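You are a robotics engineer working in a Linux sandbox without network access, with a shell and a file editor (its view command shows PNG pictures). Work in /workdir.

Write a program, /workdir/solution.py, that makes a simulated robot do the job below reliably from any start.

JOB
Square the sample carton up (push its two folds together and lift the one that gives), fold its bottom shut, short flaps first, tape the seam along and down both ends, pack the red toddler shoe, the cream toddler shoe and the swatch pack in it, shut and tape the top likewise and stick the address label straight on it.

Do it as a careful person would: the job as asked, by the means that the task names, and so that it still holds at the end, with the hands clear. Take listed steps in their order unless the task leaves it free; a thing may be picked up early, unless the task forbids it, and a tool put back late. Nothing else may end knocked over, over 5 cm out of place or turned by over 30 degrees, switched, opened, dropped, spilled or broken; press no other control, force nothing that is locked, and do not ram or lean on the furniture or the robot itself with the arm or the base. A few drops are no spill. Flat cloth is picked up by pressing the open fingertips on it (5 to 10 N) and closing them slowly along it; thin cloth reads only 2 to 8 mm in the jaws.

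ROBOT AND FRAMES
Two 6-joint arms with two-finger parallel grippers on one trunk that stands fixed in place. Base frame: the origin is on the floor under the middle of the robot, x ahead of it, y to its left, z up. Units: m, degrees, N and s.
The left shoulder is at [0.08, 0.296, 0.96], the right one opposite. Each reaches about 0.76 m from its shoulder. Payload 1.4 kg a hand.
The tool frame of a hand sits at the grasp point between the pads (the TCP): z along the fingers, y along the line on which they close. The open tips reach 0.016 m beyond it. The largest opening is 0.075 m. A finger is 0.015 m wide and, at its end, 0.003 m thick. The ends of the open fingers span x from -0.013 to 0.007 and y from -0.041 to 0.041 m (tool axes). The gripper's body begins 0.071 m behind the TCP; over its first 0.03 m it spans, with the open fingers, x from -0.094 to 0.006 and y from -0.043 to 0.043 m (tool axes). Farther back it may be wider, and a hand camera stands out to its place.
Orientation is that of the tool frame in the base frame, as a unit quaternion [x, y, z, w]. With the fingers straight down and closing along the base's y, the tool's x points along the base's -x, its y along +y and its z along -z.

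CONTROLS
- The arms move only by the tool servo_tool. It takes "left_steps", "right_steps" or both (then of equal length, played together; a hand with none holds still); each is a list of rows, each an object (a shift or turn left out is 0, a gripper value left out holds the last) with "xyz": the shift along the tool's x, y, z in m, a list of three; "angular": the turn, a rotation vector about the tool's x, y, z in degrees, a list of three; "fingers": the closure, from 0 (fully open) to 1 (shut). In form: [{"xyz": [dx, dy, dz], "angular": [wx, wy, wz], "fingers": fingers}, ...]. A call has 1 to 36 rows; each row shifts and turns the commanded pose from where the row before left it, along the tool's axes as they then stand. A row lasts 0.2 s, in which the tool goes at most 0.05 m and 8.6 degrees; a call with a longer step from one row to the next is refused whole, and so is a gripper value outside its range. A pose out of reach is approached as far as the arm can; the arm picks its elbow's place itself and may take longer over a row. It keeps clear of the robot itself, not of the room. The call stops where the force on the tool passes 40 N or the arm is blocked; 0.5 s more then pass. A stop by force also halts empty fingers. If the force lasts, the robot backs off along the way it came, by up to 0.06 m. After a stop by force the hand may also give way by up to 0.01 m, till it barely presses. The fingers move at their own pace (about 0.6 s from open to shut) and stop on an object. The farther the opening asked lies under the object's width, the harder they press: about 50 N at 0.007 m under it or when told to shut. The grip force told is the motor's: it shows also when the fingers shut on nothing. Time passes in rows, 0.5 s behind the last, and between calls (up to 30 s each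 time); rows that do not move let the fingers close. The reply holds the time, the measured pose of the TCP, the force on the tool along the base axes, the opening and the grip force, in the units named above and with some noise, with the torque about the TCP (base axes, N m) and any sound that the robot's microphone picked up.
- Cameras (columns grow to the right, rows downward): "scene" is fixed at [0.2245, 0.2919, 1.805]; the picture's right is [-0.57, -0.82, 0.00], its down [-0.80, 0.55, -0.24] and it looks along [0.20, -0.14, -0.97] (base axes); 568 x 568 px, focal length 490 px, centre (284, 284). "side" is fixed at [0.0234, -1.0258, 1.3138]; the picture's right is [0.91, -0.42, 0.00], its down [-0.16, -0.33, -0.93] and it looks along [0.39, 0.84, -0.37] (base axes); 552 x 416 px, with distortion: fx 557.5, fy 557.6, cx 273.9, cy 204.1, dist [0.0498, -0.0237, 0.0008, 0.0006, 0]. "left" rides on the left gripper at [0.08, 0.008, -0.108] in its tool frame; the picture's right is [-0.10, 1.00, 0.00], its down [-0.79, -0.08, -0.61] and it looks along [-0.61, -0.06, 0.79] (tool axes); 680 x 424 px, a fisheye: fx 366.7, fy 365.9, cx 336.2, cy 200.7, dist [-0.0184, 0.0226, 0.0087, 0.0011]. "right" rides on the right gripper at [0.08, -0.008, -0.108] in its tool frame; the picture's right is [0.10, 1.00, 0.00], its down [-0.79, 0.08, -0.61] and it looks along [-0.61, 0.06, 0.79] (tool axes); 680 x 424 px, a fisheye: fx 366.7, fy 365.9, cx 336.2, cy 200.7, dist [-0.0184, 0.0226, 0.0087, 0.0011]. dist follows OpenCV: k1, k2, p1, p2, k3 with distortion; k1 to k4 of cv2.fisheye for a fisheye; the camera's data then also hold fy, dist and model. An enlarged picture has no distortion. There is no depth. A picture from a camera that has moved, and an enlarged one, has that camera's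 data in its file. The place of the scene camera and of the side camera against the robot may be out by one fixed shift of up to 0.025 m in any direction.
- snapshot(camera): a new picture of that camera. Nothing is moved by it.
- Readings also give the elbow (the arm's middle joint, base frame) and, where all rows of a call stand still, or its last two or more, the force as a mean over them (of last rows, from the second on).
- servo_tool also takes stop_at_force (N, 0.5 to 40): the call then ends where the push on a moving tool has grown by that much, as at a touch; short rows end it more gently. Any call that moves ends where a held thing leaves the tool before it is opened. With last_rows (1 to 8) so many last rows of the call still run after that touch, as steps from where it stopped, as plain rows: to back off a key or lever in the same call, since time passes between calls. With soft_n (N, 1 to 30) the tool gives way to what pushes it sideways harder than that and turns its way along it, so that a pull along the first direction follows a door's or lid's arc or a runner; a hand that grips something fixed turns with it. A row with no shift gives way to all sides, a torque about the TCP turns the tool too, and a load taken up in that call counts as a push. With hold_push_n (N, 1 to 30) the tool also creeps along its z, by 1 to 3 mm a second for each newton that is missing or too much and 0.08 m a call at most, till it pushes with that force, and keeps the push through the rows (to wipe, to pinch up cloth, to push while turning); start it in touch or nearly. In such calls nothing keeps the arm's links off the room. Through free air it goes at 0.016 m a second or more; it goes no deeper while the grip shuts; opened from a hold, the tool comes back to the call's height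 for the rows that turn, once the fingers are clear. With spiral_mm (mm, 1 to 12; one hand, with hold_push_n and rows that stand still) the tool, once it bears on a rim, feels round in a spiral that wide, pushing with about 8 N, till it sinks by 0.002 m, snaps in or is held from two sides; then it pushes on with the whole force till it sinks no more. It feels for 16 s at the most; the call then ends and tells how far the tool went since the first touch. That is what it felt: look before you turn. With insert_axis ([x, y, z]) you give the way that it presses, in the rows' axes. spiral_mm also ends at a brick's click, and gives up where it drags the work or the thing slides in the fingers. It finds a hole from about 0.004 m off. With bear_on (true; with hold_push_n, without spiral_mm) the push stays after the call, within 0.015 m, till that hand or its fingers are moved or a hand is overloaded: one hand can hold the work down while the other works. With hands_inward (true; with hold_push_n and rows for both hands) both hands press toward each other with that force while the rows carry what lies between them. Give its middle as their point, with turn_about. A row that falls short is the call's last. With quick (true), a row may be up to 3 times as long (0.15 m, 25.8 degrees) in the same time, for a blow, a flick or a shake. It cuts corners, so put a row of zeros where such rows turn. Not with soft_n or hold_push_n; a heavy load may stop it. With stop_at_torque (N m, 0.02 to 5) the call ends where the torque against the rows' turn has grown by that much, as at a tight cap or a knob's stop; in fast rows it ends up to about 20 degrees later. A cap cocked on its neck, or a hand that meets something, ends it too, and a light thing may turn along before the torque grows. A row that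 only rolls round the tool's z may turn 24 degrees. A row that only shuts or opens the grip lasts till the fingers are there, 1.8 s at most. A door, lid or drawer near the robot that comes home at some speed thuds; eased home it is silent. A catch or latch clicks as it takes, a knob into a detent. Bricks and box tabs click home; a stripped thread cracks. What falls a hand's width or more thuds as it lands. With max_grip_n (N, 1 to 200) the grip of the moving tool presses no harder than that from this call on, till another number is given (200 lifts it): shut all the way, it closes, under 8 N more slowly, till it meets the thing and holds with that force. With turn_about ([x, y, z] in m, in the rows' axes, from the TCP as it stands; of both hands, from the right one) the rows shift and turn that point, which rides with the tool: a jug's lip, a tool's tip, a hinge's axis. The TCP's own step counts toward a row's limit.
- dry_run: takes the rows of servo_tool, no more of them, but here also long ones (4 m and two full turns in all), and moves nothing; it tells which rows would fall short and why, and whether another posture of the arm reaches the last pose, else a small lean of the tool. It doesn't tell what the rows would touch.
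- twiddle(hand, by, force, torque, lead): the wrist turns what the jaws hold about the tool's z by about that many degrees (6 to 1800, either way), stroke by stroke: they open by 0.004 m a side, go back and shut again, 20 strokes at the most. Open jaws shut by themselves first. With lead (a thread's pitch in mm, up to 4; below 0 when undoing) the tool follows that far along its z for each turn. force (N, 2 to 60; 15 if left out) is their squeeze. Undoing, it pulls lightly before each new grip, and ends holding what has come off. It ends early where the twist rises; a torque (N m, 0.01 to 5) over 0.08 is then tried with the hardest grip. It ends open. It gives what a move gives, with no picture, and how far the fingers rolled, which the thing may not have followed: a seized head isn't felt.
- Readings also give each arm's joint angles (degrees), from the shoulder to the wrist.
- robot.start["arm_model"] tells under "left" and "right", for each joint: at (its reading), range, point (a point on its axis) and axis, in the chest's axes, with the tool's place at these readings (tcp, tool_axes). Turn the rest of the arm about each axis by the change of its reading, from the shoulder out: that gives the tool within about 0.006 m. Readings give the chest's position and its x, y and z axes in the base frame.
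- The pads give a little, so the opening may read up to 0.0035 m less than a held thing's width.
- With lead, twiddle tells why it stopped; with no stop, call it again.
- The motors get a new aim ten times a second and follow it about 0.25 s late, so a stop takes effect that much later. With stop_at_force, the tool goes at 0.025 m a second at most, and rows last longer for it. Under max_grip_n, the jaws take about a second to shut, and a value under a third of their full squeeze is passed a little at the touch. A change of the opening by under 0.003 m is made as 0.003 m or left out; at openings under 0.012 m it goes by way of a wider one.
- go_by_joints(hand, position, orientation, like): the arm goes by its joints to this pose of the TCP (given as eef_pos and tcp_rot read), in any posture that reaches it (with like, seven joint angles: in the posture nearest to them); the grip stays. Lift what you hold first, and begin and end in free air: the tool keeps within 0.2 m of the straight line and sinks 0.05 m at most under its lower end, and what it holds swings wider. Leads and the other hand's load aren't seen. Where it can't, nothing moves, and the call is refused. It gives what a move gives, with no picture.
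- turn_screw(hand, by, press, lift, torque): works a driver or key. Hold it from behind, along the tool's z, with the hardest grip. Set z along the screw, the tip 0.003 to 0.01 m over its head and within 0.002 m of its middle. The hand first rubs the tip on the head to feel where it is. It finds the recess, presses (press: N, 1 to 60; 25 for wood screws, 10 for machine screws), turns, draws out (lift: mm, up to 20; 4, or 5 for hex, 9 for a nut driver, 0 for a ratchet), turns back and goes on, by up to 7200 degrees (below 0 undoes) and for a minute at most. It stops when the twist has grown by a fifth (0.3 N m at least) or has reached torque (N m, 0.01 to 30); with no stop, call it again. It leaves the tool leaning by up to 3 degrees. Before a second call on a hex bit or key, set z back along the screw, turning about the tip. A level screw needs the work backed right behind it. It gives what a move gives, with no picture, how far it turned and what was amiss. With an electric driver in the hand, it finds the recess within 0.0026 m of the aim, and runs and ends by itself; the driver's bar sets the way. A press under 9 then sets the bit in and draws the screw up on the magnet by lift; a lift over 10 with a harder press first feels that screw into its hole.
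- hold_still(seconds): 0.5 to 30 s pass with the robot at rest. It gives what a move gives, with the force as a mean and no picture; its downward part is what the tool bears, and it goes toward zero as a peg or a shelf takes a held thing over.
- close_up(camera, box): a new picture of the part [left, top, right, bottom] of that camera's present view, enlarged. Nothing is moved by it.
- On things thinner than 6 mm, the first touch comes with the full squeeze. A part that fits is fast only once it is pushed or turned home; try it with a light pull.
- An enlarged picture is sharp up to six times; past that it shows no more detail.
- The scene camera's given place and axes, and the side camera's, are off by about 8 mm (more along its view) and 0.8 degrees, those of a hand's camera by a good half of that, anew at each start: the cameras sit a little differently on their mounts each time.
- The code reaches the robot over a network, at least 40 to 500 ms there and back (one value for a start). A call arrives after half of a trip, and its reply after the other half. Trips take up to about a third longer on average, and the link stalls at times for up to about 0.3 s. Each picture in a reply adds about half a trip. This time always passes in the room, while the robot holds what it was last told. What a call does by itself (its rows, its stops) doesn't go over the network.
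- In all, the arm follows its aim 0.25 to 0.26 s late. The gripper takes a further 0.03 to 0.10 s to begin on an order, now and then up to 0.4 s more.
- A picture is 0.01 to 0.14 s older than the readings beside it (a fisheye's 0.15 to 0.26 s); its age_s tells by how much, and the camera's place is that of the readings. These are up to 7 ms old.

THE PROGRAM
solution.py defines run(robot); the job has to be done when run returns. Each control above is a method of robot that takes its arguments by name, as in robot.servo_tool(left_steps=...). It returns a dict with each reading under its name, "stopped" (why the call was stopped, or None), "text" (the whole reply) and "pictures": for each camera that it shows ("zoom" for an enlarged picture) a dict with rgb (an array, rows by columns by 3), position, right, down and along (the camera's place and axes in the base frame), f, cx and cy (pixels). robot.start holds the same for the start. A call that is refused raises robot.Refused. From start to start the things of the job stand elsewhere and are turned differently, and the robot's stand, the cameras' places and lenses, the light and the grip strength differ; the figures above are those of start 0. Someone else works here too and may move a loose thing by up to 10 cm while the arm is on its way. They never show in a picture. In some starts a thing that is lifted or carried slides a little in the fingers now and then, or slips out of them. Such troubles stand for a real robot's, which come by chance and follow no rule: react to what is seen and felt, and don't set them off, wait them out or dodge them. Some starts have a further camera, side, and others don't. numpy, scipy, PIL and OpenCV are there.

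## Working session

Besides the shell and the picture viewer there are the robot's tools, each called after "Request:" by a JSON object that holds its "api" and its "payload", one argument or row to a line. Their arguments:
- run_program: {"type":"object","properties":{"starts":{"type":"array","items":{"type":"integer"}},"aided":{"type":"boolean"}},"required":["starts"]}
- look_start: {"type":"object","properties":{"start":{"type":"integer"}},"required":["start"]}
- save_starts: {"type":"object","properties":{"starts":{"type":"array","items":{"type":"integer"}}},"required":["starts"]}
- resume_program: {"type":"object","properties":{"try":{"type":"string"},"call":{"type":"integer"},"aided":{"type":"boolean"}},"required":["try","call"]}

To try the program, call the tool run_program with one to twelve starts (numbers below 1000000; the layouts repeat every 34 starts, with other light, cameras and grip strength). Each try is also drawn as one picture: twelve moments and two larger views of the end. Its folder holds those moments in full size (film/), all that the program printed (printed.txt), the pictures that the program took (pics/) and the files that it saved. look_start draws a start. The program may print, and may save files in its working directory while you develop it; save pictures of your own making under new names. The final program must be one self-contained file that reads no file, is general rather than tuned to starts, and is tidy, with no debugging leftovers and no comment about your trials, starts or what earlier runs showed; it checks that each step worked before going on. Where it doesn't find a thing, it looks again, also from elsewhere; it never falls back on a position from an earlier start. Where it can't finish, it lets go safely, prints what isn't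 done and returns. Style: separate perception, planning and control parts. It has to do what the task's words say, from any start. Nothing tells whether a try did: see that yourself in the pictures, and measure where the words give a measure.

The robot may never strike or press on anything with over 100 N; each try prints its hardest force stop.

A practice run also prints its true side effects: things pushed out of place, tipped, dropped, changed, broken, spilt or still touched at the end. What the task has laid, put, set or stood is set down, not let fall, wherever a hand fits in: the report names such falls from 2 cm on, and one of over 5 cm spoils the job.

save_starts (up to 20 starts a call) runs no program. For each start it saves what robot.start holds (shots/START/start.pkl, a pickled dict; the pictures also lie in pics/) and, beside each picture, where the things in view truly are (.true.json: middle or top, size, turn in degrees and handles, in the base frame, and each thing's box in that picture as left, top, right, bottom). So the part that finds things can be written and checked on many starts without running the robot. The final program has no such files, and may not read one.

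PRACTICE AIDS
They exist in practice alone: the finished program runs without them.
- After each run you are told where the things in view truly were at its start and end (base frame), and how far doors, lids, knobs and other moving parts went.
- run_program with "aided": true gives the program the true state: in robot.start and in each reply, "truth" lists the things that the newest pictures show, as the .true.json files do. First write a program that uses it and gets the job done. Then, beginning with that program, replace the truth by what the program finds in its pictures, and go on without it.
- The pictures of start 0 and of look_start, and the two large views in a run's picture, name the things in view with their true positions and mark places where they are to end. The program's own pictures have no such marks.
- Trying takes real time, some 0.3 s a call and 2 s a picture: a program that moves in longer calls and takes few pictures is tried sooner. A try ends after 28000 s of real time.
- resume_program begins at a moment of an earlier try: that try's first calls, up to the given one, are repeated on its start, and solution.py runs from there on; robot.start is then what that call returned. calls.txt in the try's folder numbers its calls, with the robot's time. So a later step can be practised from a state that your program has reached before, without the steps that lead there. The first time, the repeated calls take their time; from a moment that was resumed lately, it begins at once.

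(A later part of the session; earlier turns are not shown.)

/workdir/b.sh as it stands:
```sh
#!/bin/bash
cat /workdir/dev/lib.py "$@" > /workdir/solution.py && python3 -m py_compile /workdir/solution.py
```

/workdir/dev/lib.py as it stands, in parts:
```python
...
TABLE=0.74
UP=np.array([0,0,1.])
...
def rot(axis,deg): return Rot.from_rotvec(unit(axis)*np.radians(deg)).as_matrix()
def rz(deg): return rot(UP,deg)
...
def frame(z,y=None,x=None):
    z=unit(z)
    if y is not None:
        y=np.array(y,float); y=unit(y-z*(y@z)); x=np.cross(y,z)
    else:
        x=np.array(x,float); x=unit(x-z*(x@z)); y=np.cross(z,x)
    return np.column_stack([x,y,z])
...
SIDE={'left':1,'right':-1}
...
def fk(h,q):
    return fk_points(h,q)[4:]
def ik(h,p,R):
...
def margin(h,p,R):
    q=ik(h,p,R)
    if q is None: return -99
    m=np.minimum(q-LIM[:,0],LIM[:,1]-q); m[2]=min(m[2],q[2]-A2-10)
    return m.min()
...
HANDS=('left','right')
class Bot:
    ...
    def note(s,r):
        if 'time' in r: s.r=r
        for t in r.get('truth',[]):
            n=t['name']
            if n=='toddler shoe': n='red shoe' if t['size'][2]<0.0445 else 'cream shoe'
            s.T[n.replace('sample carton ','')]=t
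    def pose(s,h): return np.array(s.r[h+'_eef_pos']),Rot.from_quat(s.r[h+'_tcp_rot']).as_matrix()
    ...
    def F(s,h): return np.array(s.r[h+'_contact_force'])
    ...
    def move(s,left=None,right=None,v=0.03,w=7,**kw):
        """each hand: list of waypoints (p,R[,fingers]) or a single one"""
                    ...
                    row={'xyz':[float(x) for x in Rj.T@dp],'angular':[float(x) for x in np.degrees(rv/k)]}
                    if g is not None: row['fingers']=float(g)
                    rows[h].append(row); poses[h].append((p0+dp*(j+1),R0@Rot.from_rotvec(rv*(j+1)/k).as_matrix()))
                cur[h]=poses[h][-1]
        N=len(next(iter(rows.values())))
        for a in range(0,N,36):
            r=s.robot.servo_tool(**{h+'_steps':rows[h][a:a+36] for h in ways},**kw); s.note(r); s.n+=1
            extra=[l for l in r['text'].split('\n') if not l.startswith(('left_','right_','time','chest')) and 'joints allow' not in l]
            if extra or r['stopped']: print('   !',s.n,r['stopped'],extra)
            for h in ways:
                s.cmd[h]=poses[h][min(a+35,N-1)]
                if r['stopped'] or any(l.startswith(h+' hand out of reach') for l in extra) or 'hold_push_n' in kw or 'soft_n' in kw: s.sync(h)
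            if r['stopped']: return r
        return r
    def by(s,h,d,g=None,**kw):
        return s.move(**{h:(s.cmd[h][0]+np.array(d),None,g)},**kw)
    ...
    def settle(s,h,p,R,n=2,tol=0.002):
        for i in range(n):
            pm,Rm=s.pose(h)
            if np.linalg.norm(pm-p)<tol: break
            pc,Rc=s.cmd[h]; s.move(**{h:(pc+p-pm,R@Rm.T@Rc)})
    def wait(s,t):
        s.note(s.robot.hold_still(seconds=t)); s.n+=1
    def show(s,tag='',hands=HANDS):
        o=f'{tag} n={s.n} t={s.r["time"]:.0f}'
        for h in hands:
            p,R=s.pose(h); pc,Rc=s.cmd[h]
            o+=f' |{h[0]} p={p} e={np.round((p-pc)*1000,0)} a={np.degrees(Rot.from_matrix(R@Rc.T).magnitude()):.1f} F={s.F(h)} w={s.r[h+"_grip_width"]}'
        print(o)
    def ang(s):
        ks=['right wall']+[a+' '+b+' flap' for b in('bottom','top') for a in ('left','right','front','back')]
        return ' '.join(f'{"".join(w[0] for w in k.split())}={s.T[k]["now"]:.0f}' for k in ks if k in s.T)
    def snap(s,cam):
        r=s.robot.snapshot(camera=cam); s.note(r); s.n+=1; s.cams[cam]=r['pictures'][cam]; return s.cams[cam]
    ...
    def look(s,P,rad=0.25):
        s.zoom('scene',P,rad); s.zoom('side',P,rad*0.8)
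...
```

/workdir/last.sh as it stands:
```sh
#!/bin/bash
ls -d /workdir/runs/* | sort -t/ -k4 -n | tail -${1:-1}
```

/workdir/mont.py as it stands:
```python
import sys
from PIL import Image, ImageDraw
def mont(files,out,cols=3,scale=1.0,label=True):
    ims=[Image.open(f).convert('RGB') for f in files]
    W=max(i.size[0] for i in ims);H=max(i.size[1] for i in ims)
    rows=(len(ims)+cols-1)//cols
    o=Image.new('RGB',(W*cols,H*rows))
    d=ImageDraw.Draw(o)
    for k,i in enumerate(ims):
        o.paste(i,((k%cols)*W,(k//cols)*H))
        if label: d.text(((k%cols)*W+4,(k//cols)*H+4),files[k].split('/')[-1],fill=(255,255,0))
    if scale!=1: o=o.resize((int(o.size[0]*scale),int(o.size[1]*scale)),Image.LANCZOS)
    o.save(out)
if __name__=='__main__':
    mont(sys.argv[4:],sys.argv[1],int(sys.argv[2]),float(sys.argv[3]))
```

Request:
{"api": "run_program", "payload": {
  "starts": [5],
  "aided": true
}}

```text
start 5: the program ran to its end; ended at 25 s after 20 calls; force stops 0; side effects: none; picture: runs/005_start5/film.png
truly, at the start (base frame, m): sample carton middle [0.483, -0.041, 0.742], turned -91.0 degrees; toddler shoe middle [0.395, 0.424, 0.762], turned 2.0 degrees; sample carton inside top [0.439, -0.04, 0.828], turned -91.0 degrees; toddler shoe middle [0.384, 0.321, 0.763], turned 11.0 degrees; swatch pack middle [0.578, 0.352, 0.752], turned 60.0 degrees; address label middle [0.439, -0.43, 0.815], turned -91.0 degrees; label feeder middle [0.465, -0.43, 0.777], turned -91.0 degrees; red tape gun middle [0.502, 0.148, 0.769], turned 9.0 degrees; sample carton left bottom flap middle [0.394, -0.003, 0.749], turned to 0.0 degrees (shut 90.0, open 0.0); sample carton right bottom flap middle [0.388, -0.243, 0.745], turned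 to -0.0 degrees (shut 90.0, open 0.0); sample carton back bottom flap middle [0.385, -0.208, 0.752], turned to 0.0 degrees (shut 90.0, open 0.0); sample carton front bottom flap middle [0.389, -0.038, 0.742], turned to 0.0 degrees (shut 90.0, open 0.0); sample carton left wall middle [0.484, -0.006, 0.749], turned to 2.0 degrees (shut 90.0, open 0.0); sample carton right wall middle [0.478, -0.246, 0.745], turned to 2.0 degrees (shut 90.0, open 0.0); sample carton back wall middle [0.479, -0.211, 0.752], turned to 178.0 degrees (shut 90.0, open 0.0); sample carton left top flap middle [0.574, -0.008, 0.749], turned to 0.0 degrees (shut 90.0, open 0.0)
truly, at the end (base frame, m): sample carton middle [0.483, -0.041, 0.742], turned -91.0 degrees; toddler shoe middle [0.395, 0.424, 0.762], turned 2.0 degrees; sample carton inside top [0.439, -0.04, 0.828], turned -91.0 degrees; toddler shoe middle [0.384, 0.321, 0.763], turned 11.0 degrees; swatch pack middle [0.578, 0.352, 0.752], turned 60.0 degrees; address label middle [0.439, -0.43, 0.815], turned -91.0 degrees; red tape gun middle [0.502, 0.148, 0.769], turned 9.0 degrees; sample carton left bottom flap middle [0.394, -0.003, 0.749], turned to 0.0 degrees (shut 90.0, open 0.0); sample carton left wall middle [0.484, -0.006, 0.749], turned to 2.0 degrees (shut 90.0, open 0.0); sample carton front bottom flap middle [0.389, -0.038, 0.742], turned to 0.0 degrees (shut 90.0, open 0.0); sample carton right bottom flap middle [0.388, -0.243, 0.745], turned to -0.0 degrees (shut 90.0, open 0.0); sample carton back bottom flap middle [0.385, -0.208, 0.752], turned to 0.0 degrees (shut 90.0, open 0.0); label feeder middle [0.465, -0.43, 0.777], turned -91.0 degrees; sample carton right wall middle [0.478, -0.246, 0.745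], turned to 2.0 degrees (shut 90.0, open 0.0); sample carton back wall middle [0.479, -0.211, 0.752], turned to 178.0 degrees (shut 90.0, open 0.0); sample carton left top flap middle [0.574, -0.008, 0.749], turned to 0.0 degrees (shut 90.0, open 0.0)
truly, parts that move: sample carton left bottom flap turns from 90 (shut) to 0 (open) degrees: 0 at the start, 0 to 0 on the way, 0 at the end; sample carton right bottom flap turns from 90 (shut) to 0 (open) degrees: -0 at the start, -0 to -0 on the way, -0 at the end; sample carton back bottom flap turns from 90 (shut) to 0 (open) degrees: 0 at the start, 0 to 0 on the way, 0 at the end; sample carton front bottom flap turns from 90 (shut) to 0 (open) degrees: 0 at the start, 0 to 0 on the way, 0 at the end; sample carton left wall turns from 90 (shut) to 0 (open) degrees: 2 at the start, 2 to 2 on the way, 2 at the end; sample carton right wall turns from 90 (shut) to 0 (open) degrees: 2 at the start, 2 to 2 on the way, 2 at the end; sample carton back wall turns from 90 (shut) to 0 (open) degrees: 178 at the start, 178 to 178 on the way, 178 at the end; sample carton left top flap turns from 90 (shut) to 0 (open) degrees: 0 at the start, 0 to 0 on the way, 0 at the end
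[ 22.9871  29.6508 124.8585 -64.5093 112.9871  -0.    ]
 n=1 t=4 |l p=[0.3343 0.2103 0.9588] e=[0. 0. 0.] a=0.0 F=[-0.3 -0.2 -0.4] w=0.0749 |r p=[ 0.574  -0.1514  0.9374] e=[ -6.  -1. -13.] a=3.7 F=[-1.6 -0.9  0.7] w=0.0749
 n=4 t=7 |l p=[0.3343 0.2103 0.9588] e=[0. 0. 0.] a=0.0 F=[-0.9  0.4 -0.2] w=0.0749 |r p=[ 0.5818 -0.1499  0.9554] e=[2. 0. 5.] a=2.2 F=[-0.2  0.3  1.4] w=0.0
 n=7 t=14 |l p=[0.3343 0.2103 0.9588] e=[0. 0. 0.] a=0.0 F=[-0.5 -0.5 -0.4] w=0.0749 |r p=[ 0.5778 -0.1535  0.9485] e=[-2. -4. -1.] a=2.0 F=[-2.1 -1.8  2.4] w=0.0749
   ! 12 None ['left hand out of reach, approached as far as the arm can: row 7 (row 7: joint 4 at its end (1 is at the shoulder); short by 0.007 m and 0.0 degrees)']
 n=12 t=22 |l p=[0.5081 0.1749 0.8941] e=[0. 0. 0.] a=0.0 F=[-4.9 -0.1 -1.1] w=0.0749 |r p=[ 0.3484 -0.3009  0.9713] e=[-2. -1. -9.] a=1.1 F=[-0.4  1.2 -1.8] w=0.0749
 n=14 t=24 |l p=[0.3709 0.1711 0.865 ] e=[-9. 11. -5.] a=3.8 F=[ 3.8 -1.3 -0.9] w=0.0749 |r p=[ 0.3483 -0.3008  0.9713] e=[-2. -1. -9.] a=1.1 F=[-1.1  0.  -0.6] w=0.0749
```

```bash
cd /workdir && d=$(./last.sh); python3 mont.py pics/a.png 3 1 $(ls $d/pics/*.png | grep -v 000_ | head -6);  python3 mont.py pics/b.png 3 1 $(ls $d/pics/*.png | grep -v 000_ | tail -n +7)
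```

```text
(no output)
```

View /workdir/pics/a.png

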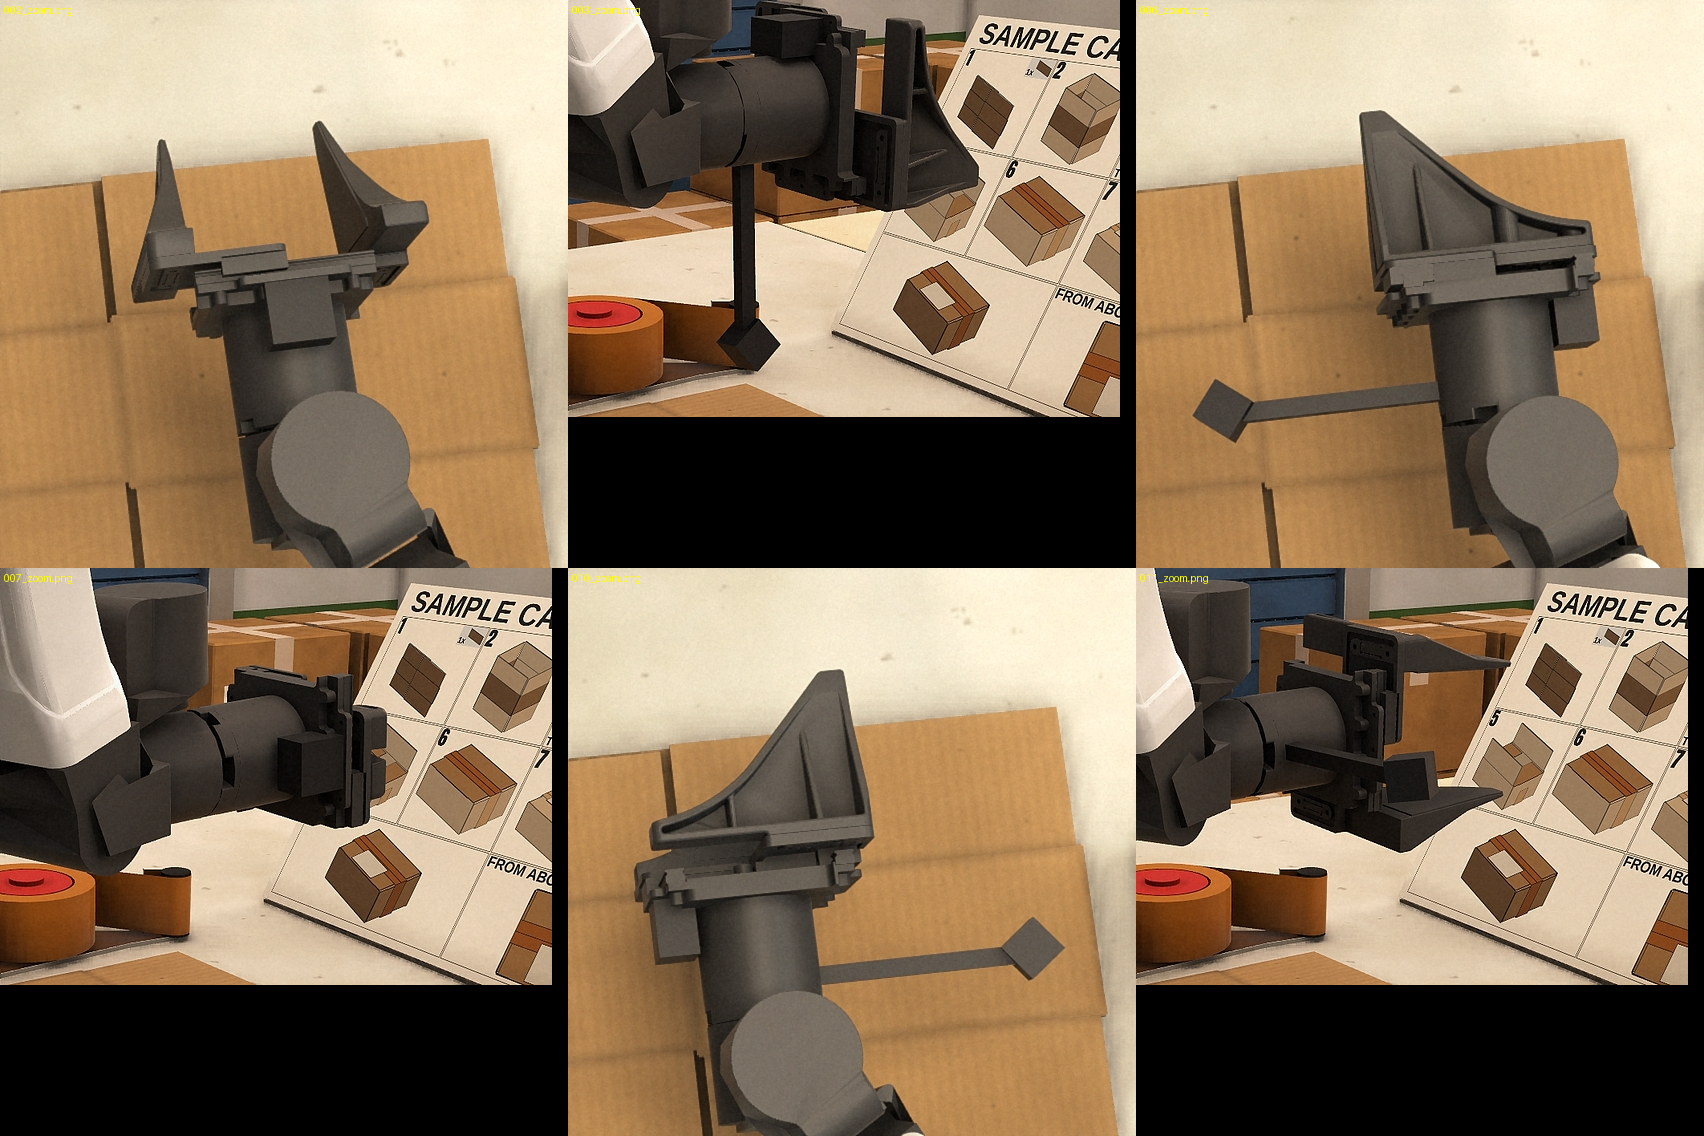

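View /workdir/pics/b.png

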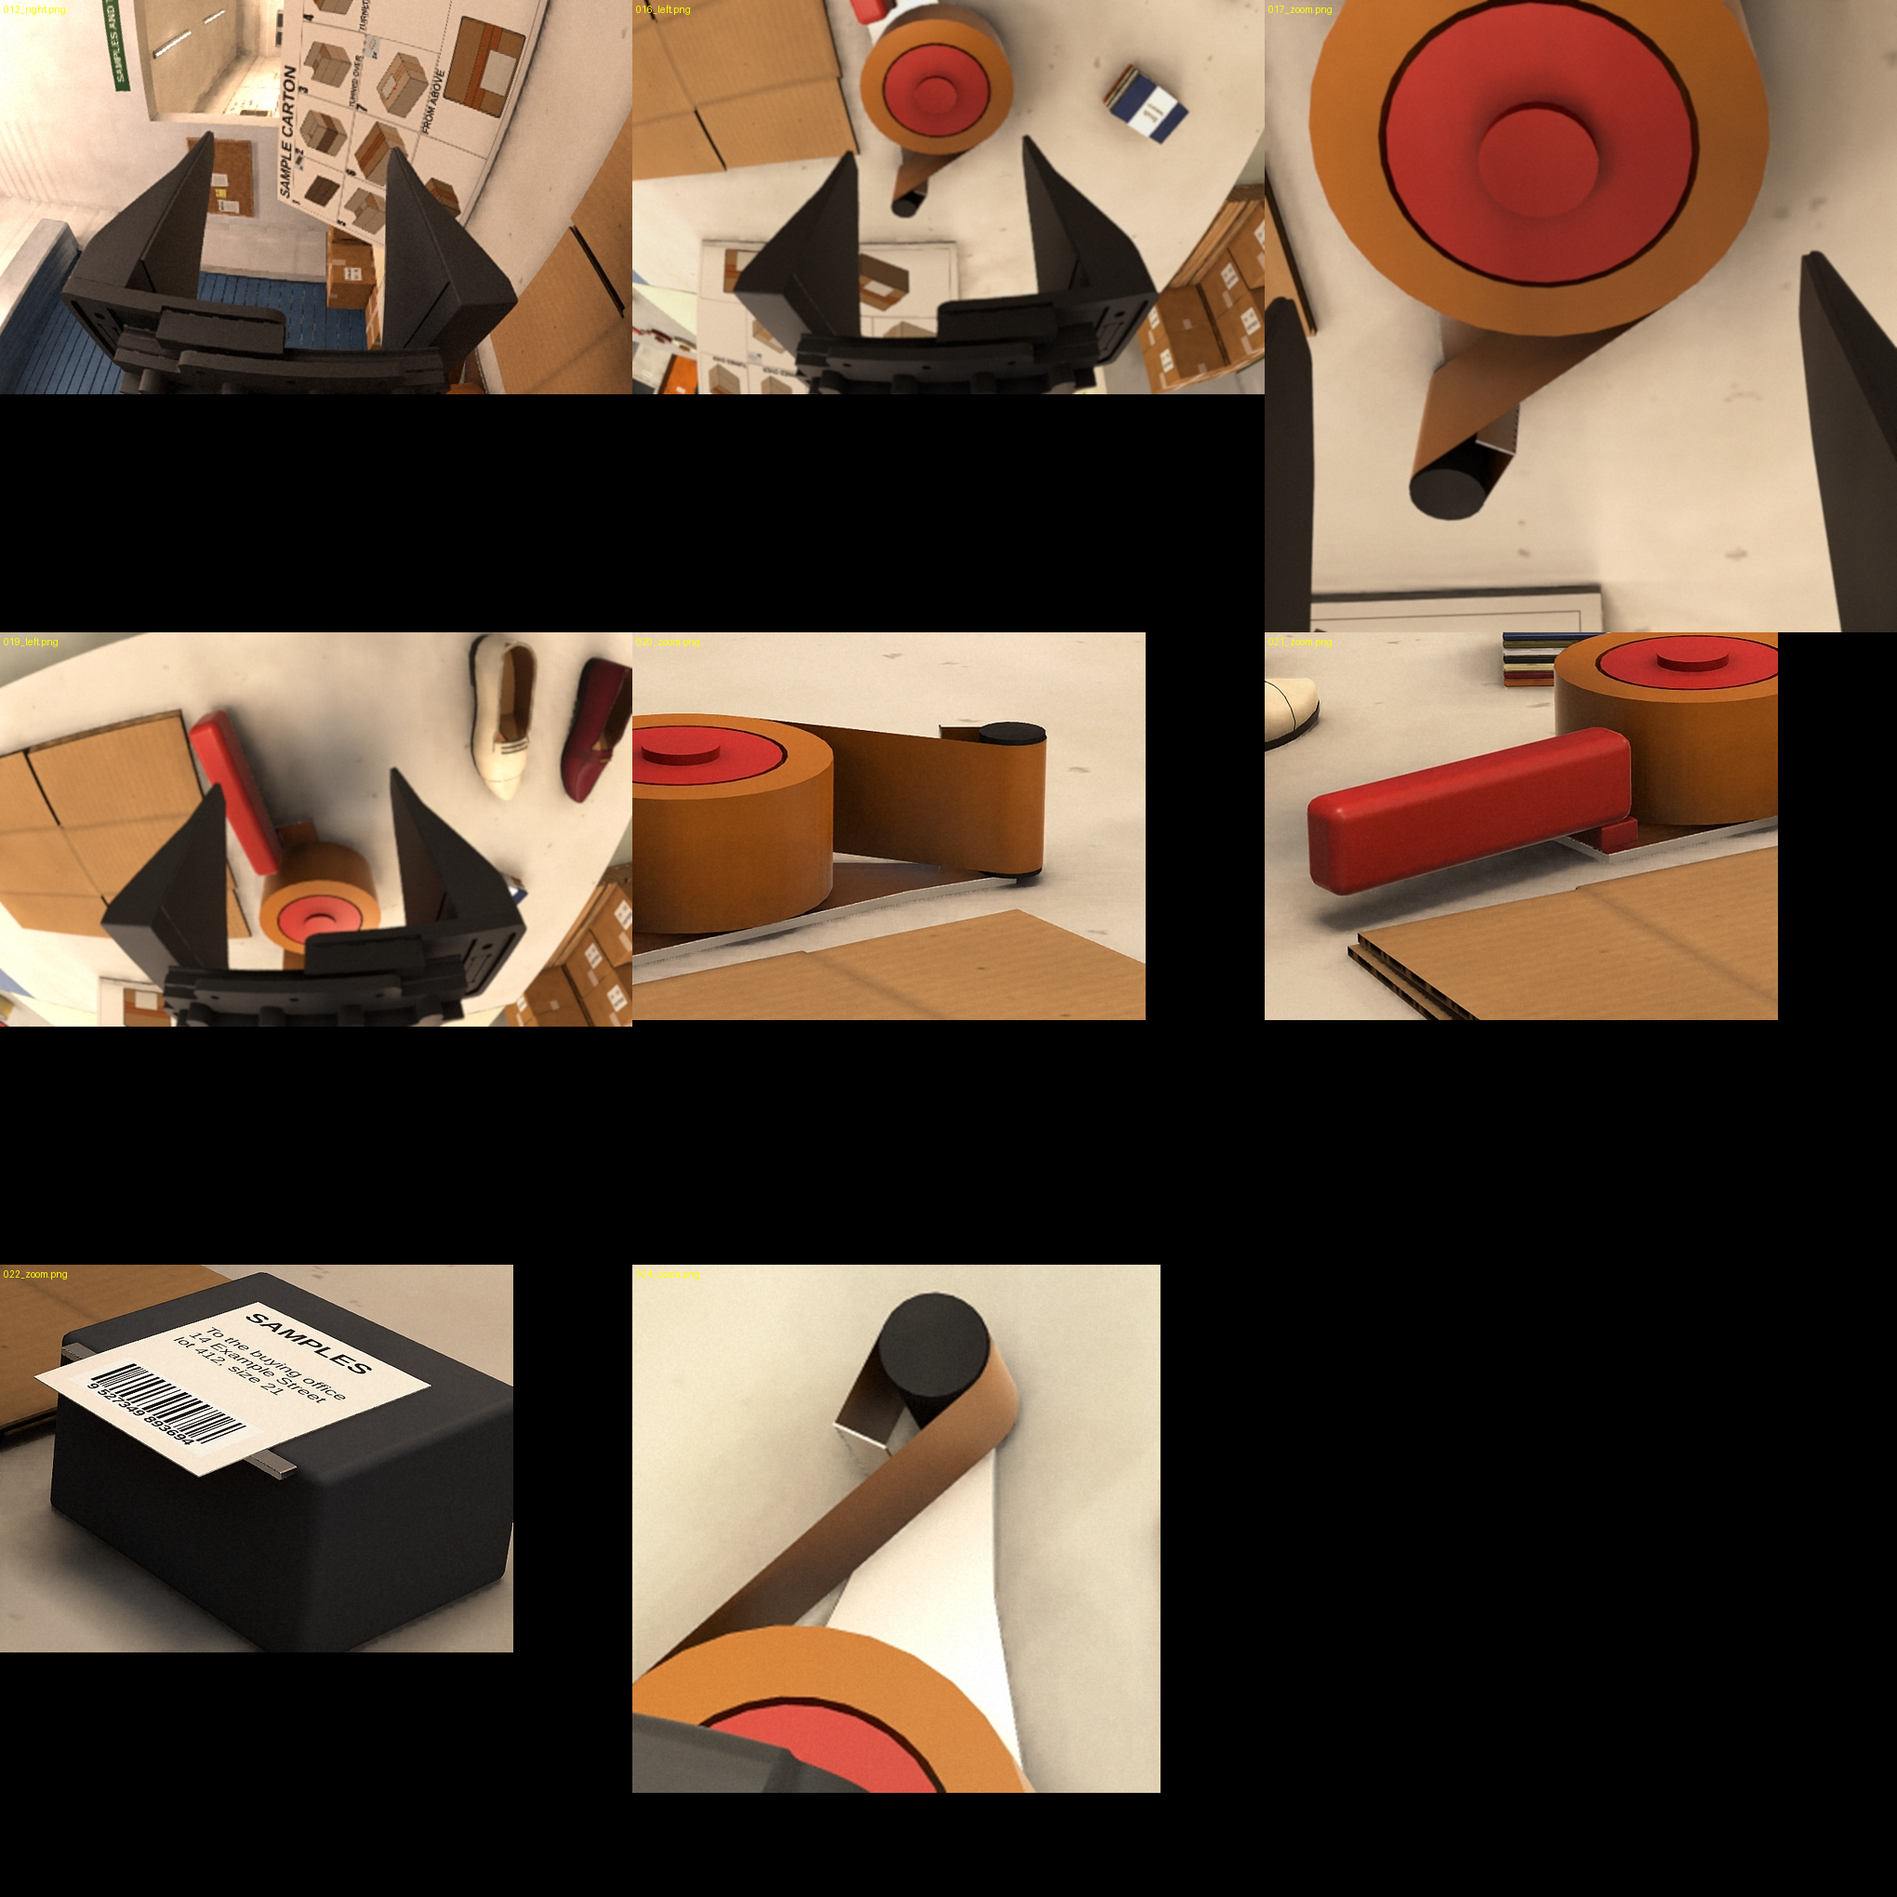

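```bash
cd /workdir && cat >> dev/lib.py <<'EOF'
def flat_frame(b):
    t=b.T['inside']; a=t['yaw']; ex=rz(a)@[1,0,0]; ey=np.cross(UP,ex)
    o=np.array(t['top'])+0.0445*ey; o[2]=TABLE
    return o,ex,ey
EOF
cat > dev/e3.py <<'EOF'
def run(robot):
    b=Bot(robot)
    o,ex,ey=flat_frame(b); print(o,ex,ey)
    R=frame(-UP,y=-ex)
    Rl=rot(ex,-10)@R
    if (Rl[:,2]@ey)<0: Rl=rot(ex,10)@R
    pl=o-ex*(0.12+0.015); pr=o+ex*(0.29+0.015)
    print(ik('left',pl+UP*.1,Rl),ik('right',pr+UP*.1,Rl))
    b.move(left=(pl+UP*0.16,Rl,1),right=(pr+UP*0.16,Rl,1)); 
    b.move(left=(pl+UP*0.05,Rl,1),right=(pr+UP*0.05,Rl,1)); b.show()
    b.settle('left',pl+UP*0.05,Rl); b.settle('right',pr+UP*0.05,Rl); b.show()
    for h in HANDS:
        b.by(h,[0,0,-0.05],v=0.005,stop_at_force=5); b.show(h)
    b.look(o+ex*0.085,0.27)
    b.snap('left'); b.snap('right')
    for i in range(7):
        b.move(left=(b.cmd['left'][0]+ex*0.004,None),right=(b.cmd['right'][0]-ex*0.004,None)); b.show(); print(b.ang())
    hinge=o+ex*0.12
    z0=b.cmd['right'][0][2]; 
    for a in (5,10,20,30,45,60):
        p=hinge+ex*0.16*math.cos(math.radians(a)); p[2]=z0+0.16*math.sin(math.radians(a))
        b.move(right=(p,None),v=0.01); b.show(a); print(b.ang())
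    b.look(o+ex*0.085,0.27)
EOF
./b.sh dev/e3.py
```

```text
(no output)
```

Request:
{"api": "run_program", "payload": {
  "starts": [5],
  "aided": true
}}

```text
start 5: the program ran to its end; ended at 28 s after 26 calls; force stops 0; side effects: none; picture: runs/006_start5/film.png
truly, at the start (base frame, m): sample carton middle [0.483, -0.041, 0.742], turned -91.0 degrees; toddler shoe middle [0.395, 0.424, 0.762], turned 2.0 degrees; sample carton inside top [0.439, -0.04, 0.828], turned -91.0 degrees; toddler shoe middle [0.384, 0.321, 0.763], turned 11.0 degrees; swatch pack middle [0.578, 0.352, 0.752], turned 60.0 degrees; address label middle [0.439, -0.43, 0.815], turned -91.0 degrees; label feeder middle [0.465, -0.43, 0.777], turned -91.0 degrees; red tape gun middle [0.502, 0.148, 0.769], turned 9.0 degrees; sample carton left bottom flap middle [0.394, -0.003, 0.749], turned to 0.0 degrees (shut 90.0, open 0.0); sample carton right bottom flap middle [0.388, -0.243, 0.745], turned to -0.0 degrees (shut 90.0, open 0.0); sample carton back bottom flap middle [0.385, -0.208, 0.752], turned to 0.0 degrees (shut 90.0, open 0.0); sample carton front bottom flap middle [0.389, -0.038, 0.742], turned to 0.0 degrees (shut 90.0, open 0.0); sample carton left wall middle [0.484, -0.006, 0.749], turned to 2.0 degrees (shut 90.0, open 0.0); sample carton right wall middle [0.478, -0.246, 0.745], turned to 2.0 degrees (shut 90.0, open 0.0); sample carton back wall middle [0.479, -0.211, 0.752], turned to 178.0 degrees (shut 90.0, open 0.0); sample carton left top flap middle [0.574, -0.008, 0.749], turned to 0.0 degrees (shut 90.0, open 0.0)
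truly, at the end (base frame, m): sample carton middle [0.483, -0.034, 0.742], turned -92.0 degrees; toddler shoe middle [0.395, 0.424, 0.762], turned 2.0 degrees; sample carton inside top [0.439, -0.032, 0.828], turned -92.0 degrees; toddler shoe middle [0.384, 0.321, 0.763], turned 11.0 degrees; swatch pack middle [0.578, 0.352, 0.752], turned 60.0 degrees; address label middle [0.439, -0.43, 0.815], turned -91.0 degrees; sample carton left wall middle [0.485, 0.002, 0.749], turned to 2.0 degrees (shut 90.0, open 0.0); red tape gun middle [0.502, 0.148, 0.769], turned 9.0 degrees; sample carton left top flap middle [0.574, -0.001, 0.749], turned to 0.0 degrees (shut 90.0, open 0.0); sample carton left bottom flap middle [0.395, 0.004, 0.749], turned to 0.0 degrees (shut 90.0, open 0.0); sample carton back wall middle [0.478, -0.203, 0.752], turned to 178.0 degrees (shut 90.0, open 0.0); sample carton front top flap middle [0.577, -0.037, 0.742], turned to 0.0 degrees (shut 90.0, open 0.0); sample carton right wall middle [0.477, -0.239, 0.745], turned to 2.0 degrees (shut 90.0, open 0.0); sample carton front bottom flap middle [0.39, -0.031, 0.742], turned to 0.0 degrees (shut 90.0, open 0.0); sample carton right bottom flap middle [0.387, -0.236, 0.745], turned to -0.0 degrees (shut 90.0, open 0.0); sample carton back bottom flap middle [0.384, -0.2, 0.752], turned to 0.0 degrees (shut 90.0, open 0.0)
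truly, parts that move: sample carton left bottom flap turns from 90 (shut) to 0 (open) degrees: 0 at the start, 0 to 0 on the way, 0 at the end; sample carton right bottom flap turns from 90 (shut) to 0 (open) degrees: -0 at the start, -0 to -0 on the way, -0 at the end; sample carton back bottom flap turns from 90 (shut) to 0 (open) degrees: 0 at the start, 0 to 0 on the way, 0 at the end; sample carton front bottom flap turns from 90 (shut) to 0 (open) degrees: 0 at the start, 0 to 0 on the way, 0 at the end; sample carton left wall turns from 90 (shut) to 0 (open) degrees: 2 at the start, 2 to 2 on the way, 2 at the end; sample carton right wall turns from 90 (shut) to 0 (open) degrees: 2 at the start, 2 to 2 on the way, 2 at the end; sample carton back wall turns from 90 (shut) to 0 (open) degrees: 178 at the start, 178 to 178 on the way, 178 at the end; sample carton left top flap turns from 90 (shut) to 0 (open) degrees: 0 at the start, 0 to 0 on the way, 0 at the end
] e=[1. 3. 3.] a=0.5 F=[-4.1  3.1  0. ] w=0.0 |r p=[ 0.4848 -0.3458  0.7551] e=[-0. -6.  0.] a=0.6 F=[-0.8 -1.4  1. ] w=0.0
rw=2 lbf=0 rbf=-0 fbf=0 bbf=0 ltf=0 ftf=0 btf=0
 n=14 t=16 |l p=[0.4972 0.0807 0.7638] e=[3. 1. 7.] a=0.9 F=[-3.9  3.2  0.1] w=0.0 |r p=[ 0.4854 -0.3419  0.7551] e=[ 0. -6.  0.] a=0.9 F=[ 1.7 -1.   0.3] w=0.0
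rw=2 lbf=0 rbf=-0 fbf=0 bbf=0 ltf=0 ftf=0 btf=0
 n=15 t=17 |l p=[0.4972 0.0764 0.7658] e=[3. 1. 9.] a=1.1 F=[-5.1  1.7  0.6] w=0.0 |r p=[ 0.4855 -0.3384  0.7548] e=[ 1. -7.  0.] a=0.8 F=[ 1.7 -1.3  0.9] w=0.0
rw=2 lbf=0 rbf=-0 fbf=0 bbf=0 ltf=0 ftf=0 btf=0
 n=16 t=18 |l p=[0.4963 0.073  0.7651] e=[2. 2. 8.] a=0.9 F=[-5.3  2.9  1.6] w=0.0 |r p=[ 0.4859 -0.3347  0.7549] e=[ 1. -7.  0.] a=0.8 F=[ 0.8 -0.6 -0.4] w=0.0
rw=2 lbf=0 rbf=-0 fbf=0 bbf=0 ltf=0 ftf=0 btf=0
 n=17 t=18 |l p=[0.4958 0.0683 0.7661] e=[2. 1. 9.] a=1.1 F=[-4.9  3.   0.9] w=0.0 |r p=[ 0.4861 -0.3322  0.7551] e=[ 1. -8.  0.] a=0.9 F=[ 2.  -2.6  0. ] w=0.0
rw=2 lbf=0 rbf=-0 fbf=0 bbf=0 ltf=0 ftf=0 btf=0
 n=18 t=19 |l p=[0.4953 0.0644 0.7656] e=[1. 1. 9.] a=1.0 F=[-5.4  2.8  1.4] w=0.0 |r p=[ 0.4865 -0.3269  0.7551] e=[ 1. -7.  0.] a=1.1 F=[ 1.9 -0.3  0.3] w=0.0
rw=2 lbf=0 rbf=-0 fbf=0 bbf=0 ltf=0 ftf=0 btf=0
5 n=19 t=20 |l p=[0.495  0.0644 0.7656] e=[1. 1. 9.] a=1.0 F=[-5.7  3.4  1.6] w=0.0 |r p=[ 0.4788 -0.3248  0.7589] e=[  0.  -5. -10.] a=1.0 F=[ 3.7 -0.9 -0.8] w=0.0
rw=2 lbf=0 rbf=-0 fbf=0 bbf=0 ltf=0 ftf=0 btf=0
10 n=20 t=21 |l p=[0.495  0.0644 0.7656] e=[1. 1. 9.] a=1.0 F=[-4.   2.2  0.2] w=0.0 |r p=[ 0.4758 -0.3224  0.7719] e=[ -3.  -4. -11.] a=1.1 F=[ 1.4 -0.2 -1.6] w=0.0
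rw=2 lbf=0 rbf=-0 fbf=0 bbf=0 ltf=0 ftf=0 btf=0
20 n=21 t=22 |l p=[0.495  0.0644 0.7656] e=[1. 1. 9.] a=1.0 F=[-4.9  3.4  1. ] w=0.0 |r p=[ 0.4717 -0.3154  0.7955] e=[ -7.  -4. -14.] a=1.6 F=[-0.5 -1.5  0.2] w=0.0
rw=2 lbf=0 rbf=-0 fbf=0 bbf=0 ltf=0 ftf=0 btf=0
30 n=22 t=24 |l p=[0.495  0.0644 0.7656] e=[1. 1. 9.] a=1.0 F=[-4.9  2.5  1.2] w=0.0 |r p=[ 0.4733 -0.302   0.8209] e=[ -6.  -3. -14.] a=1.5 F=[ 0.2 -0.4 -1.1] w=0.0
rw=2 lbf=0 rbf=-0 fbf=0 bbf=0 ltf=0 ftf=0 btf=0
45 n=23 t=25 |l p=[0.495  0.0644 0.7656] e=[1. 1. 9.] a=1.0 F=[-4.3  2.5  0.8] w=0.0 |r p=[ 0.4742 -0.2751  0.8521] e=[ -5.  -1. -16.] a=1.7 F=[-0.8  0.  -2. ] w=0.0
rw=2 lbf=0 rbf=-0 fbf=0 bbf=0 ltf=0 ftf=0 btf=0
60 n=24 t=27 |l p=[0.495  0.0644 0.7656] e=[1. 1. 9.] a=1.0 F=[-4.3  3.5  1. ] w=0.0 |r p=[ 0.4759 -0.2402  0.8769] e=[ -4.   1. -16.] a=1.9 F=[-0.2 -0.2 -1.3] w=0.0
rw=2 lbf=0 rbf=-0 fbf=0 bbf=0 ltf=0 ftf=0 btf=0
```

```bash
cd /workdir && d=$(./last.sh); head -22 $d/printed.txt | cut -c1-250; python3 mont.py pics/a.png 3 0.8 $(ls $d/pics/*.png | grep -v 000_ | head -6)
```

```text
[ 0.4835 -0.0408  0.74  ] [-0.0175 -0.9998  0.    ] [ 0.9998 -0.0175  0.    ]
[25.0745 51.1469 61.9961 57.7115 94.062  23.7495] [-6.0661 38.4072 84.4579 47.1732 89.1214 -4.9895]
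 n=2 t=4 |l p=[0.4838 0.0963 0.8002] e=[-2.  2. 10.] a=0.7 F=[-0.2  0.   0.2] w=0.0 |r p=[ 0.4753 -0.3486  0.7966] e=[-3. -3.  7.] a=0.7 F=[-0.1 -0.1  0.8] w=0.0
 n=5 t=6 |l p=[0.4882 0.0939 0.7895] e=[ 0.  2. 10.] a=0.8 F=[-1.6  1.2  1.2] w=0.0 |r p=[ 0.4783 -0.3456  0.7885] e=[ 4. -3.  9.] a=1.7 F=[-1.5 -0.7  0.8] w=0.0
   ! 6 stopped in row 10 (left hand): the force on the tool changed by as much as was asked; the commanded pose now lies on the row's line, as far along as the tool got ["stopped in row 10 (left hand): the force on the tool changed by as much as was 
left n=6 t=9 |l p=[0.4944 0.0912 0.7566] e=[0. 0. 0.] a=0.0 F=[0.3 0.2 2.7] w=0.0 |r p=[ 0.4785 -0.3461  0.7888] e=[ 4. -4.  9.] a=1.7 F=[-0.3 -0.6 -0.4] w=0.0
   ! 7 stopped in row 10 (right hand): the force on the tool changed by as much as was asked; the commanded pose now lies on the row's line, as far along as the tool got ["stopped in row 10 (right hand): the force on the tool changed by as much as wa
right n=7 t=12 |l p=[0.4945 0.0913 0.7567] e=[0. 0. 0.] a=0.0 F=[-1.3  0.5  0.5] w=0.0 |r p=[ 0.4847 -0.3477  0.7548] e=[0. 0. 0.] a=0.0 F=[ 0.6 -1.   4.3] w=0.0
 n=12 t=14 |l p=[0.494  0.0906 0.7568] e=[-0.  3.  0.] a=0.0 F=[-2.   1.4  0.7] w=0.0 |r p=[ 0.485  -0.3464  0.7548] e=[ 0. -3.  0.] a=0.2 F=[ 0.3 -0.7  3.6] w=0.0
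rw=2 lbf=0 rbf=-0 fbf=0 bbf=0 ltf=0 ftf=0 btf=0
 n=13 t=15 |l p=[0.4948 0.086  0.7598] e=[1. 3. 3.] a=0.5 F=[-4.1  3.1  0. ] w=0.0 |r p=[ 0.4848 -0.3458  0.7551] e=[-0. -6.  0.] a=0.6 F=[-0.8 -1.4  1. ] w=0.0
rw=2 lbf=0 rbf=-0 fbf=0 bbf=0 ltf=0 ftf=0 btf=0
 n=14 t=16 |l p=[0.4972 0.0807 0.7638] e=[3. 1. 7.] a=0.9 F=[-3.9  3.2  0.1] w=0.0 |r p=[ 0.4854 -0.3419  0.7551] e=[ 0. -6.  0.] a=0.9 F=[ 1.7 -1.   0.3] w=0.0
rw=2 lbf=0 rbf=-0 fbf=0 bbf=0 ltf=0 ftf=0 btf=0
 n=15 t=17 |l p=[0.4972 0.0764 0.7658] e=[3. 1. 9.] a=1.1 F=[-5.1  1.7  0.6] w=0.0 |r p=[ 0.4855 -0.3384  0.7548] e=[ 1. -7.  0.] a=0.8 F=[ 1.7 -1.3  0.9] w=0.0
rw=2 lbf=0 rbf=-0 fbf=0 bbf=0 ltf=0 ftf=0 btf=0
 n=16 t=18 |l p=[0.4963 0.073  0.7651] e=[2. 2. 8.] a=0.9 F=[-5.3  2.9  1.6] w=0.0 |r p=[ 0.4859 -0.3347  0.7549] e=[ 1. -7.  0.] a=0.8 F=[ 0.8 -0.6 -0.4] w=0.0
rw=2 lbf=0 rbf=-0 fbf=0 bbf=0 ltf=0 ftf=0 btf=0
 n=17 t=18 |l p=[0.4958 0.0683 0.7661] e=[2. 1. 9.] a=1.1 F=[-4.9  3.   0.9] w=0.0 |r p=[ 0.4861 -0.3322  0.7551] e=[ 1. -8.  0.] a=0.9 F=[ 2.  -2.6  0. ] w=0.0
rw=2 lbf=0 rbf=-0 fbf=0 bbf=0 ltf=0 ftf=0 btf=0
 n=18 t=19 |l p=[0.4953 0.0644 0.7656] e=[1. 1. 9.] a=1.0 F=[-5.4  2.8  1.4] w=0.0 |r p=[ 0.4865 -0.3269  0.7551] e=[ 1. -7.  0.] a=1.1 F=[ 1.9 -0.3  0.3] w=0.0
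rw=2 lbf=0 rbf=-0 fbf=0 bbf=0 ltf=0 ftf=0 btf=0
```

View /workdir/pics/a.png

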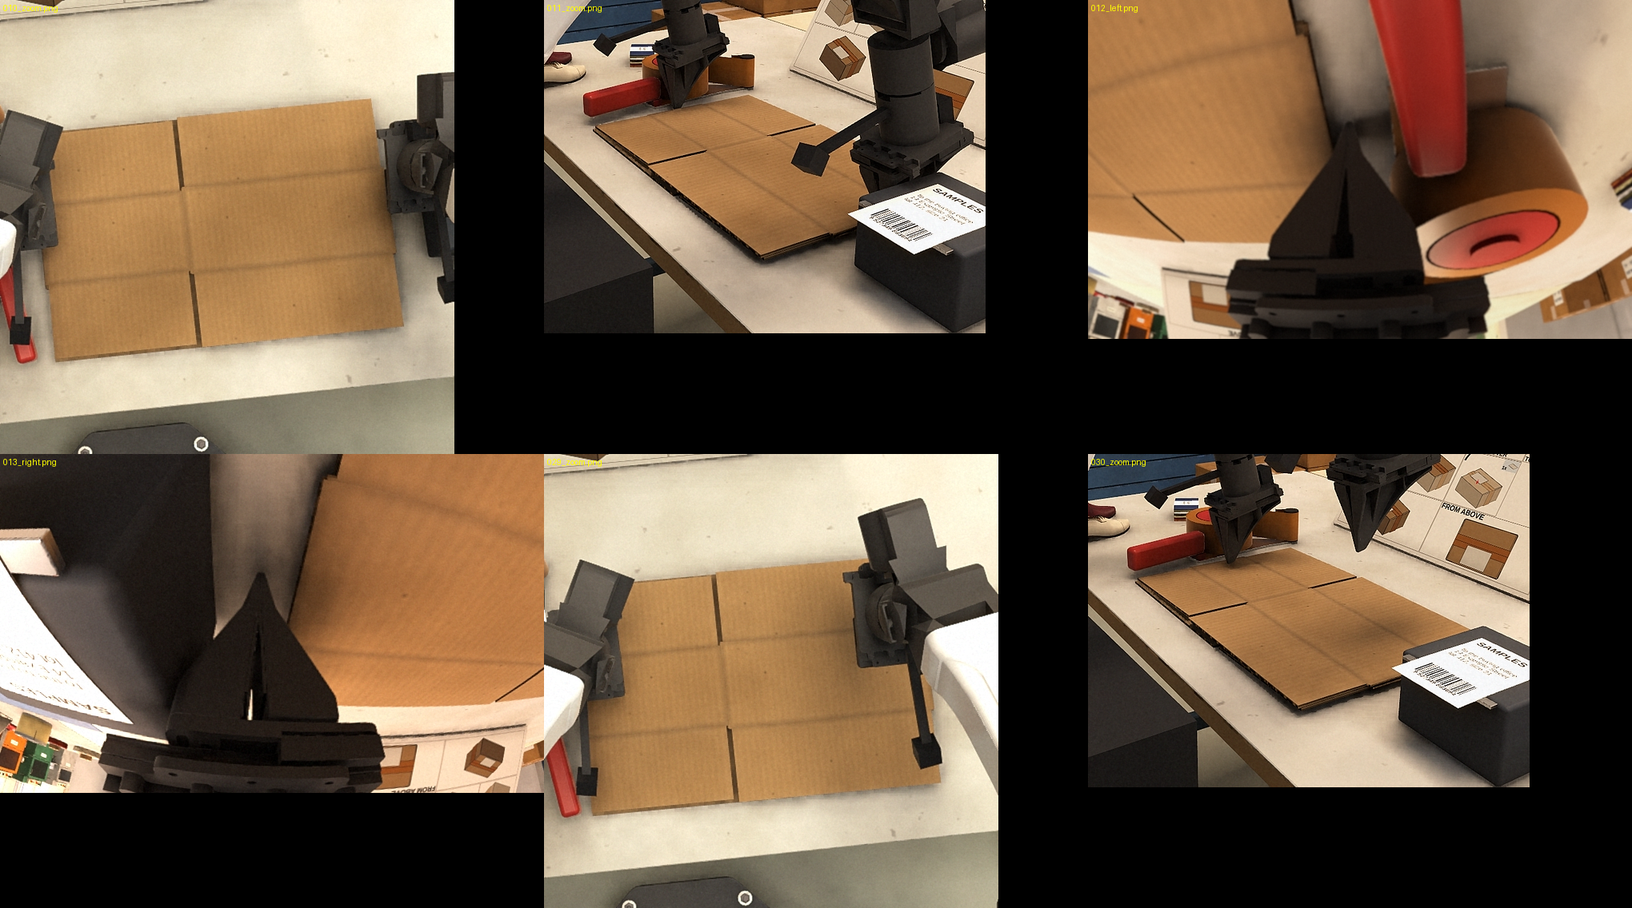

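```bash
cd /workdir
python3 - <<'EOF'
import re
s=open('/workdir/dev/lib.py').read()
s=s.replace("if extra or r['stopped']: print('   !',s.n,r['stopped'],extra)","if extra or r['stopped']: print('   !',s.n,[e[:230] for e in extra] or r['stopped'])")
open('/workdir/dev/lib.py','w').write(s)
EOF
cat > dev/e4.py <<'EOF'
import time
def run(robot):
    t0=time.time()
    b=Bot(robot); rng=np.random.default_rng(1); log=[]
    q={'left':np.array([-10,20,95,30,90,0.]),'right':np.array([-10,20,95,30,90,0.])}
    for h in HANDS:
        p,R=fk(h,q[h]); r=robot.go_by_joints(hand=h,position=list(p),orientation=list(Rot.from_matrix(R).as_quat())); b.note(r); b.cmd[h]=(p,R)
    def rec():
        log.append({h:dict(qc=list(ik(h,*b.cmd[h])),qm=list(b.q(h)),qi=list(ik(h,*b.pose(h))),F=list(b.F(h)),T=b.r[h+'_wrist_torque']) for h in HANDS})
    rec()
    for i in range(70):
        way={}
        for h in HANDS:
            while True:
                sc=[0.7,3,12,25][i%4]
                qn=q[h]+rng.normal(size=6)*sc*np.array([.7,1,1,1,1,2]); p,R=fk(h,qn)
                if margin(h,p,R)>6 and p[2]>0.9 and p[2]<1.2 and .28<p[0]<.6 and 0.17<p[1]*SIDE[h]<0.55 and abs(qn[4]-90)<50 and 90<qn[1:4].sum()<185: break
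            n=int(max(1,np.abs(qn-q[h]).max()/8+1)); 
            way[h]=(q[h],qn,n); q[h]=qn
        n=max(w[2] for w in way.values())
        b.move(**{h:[fk(h,w[0]+(w[1]-w[0])*(k+1)/n) for k in range(n)] for h,w in way.items()},v=0.04,w=8); rec()
        if i%10==9: b.wait(1.0); rec()
    json.dump(log,open('log.json','w'))
    print('real',time.time()-t0,'sim',b.r['time'])
EOF
./b.sh dev/e4.py
```

```text
(no output)
```

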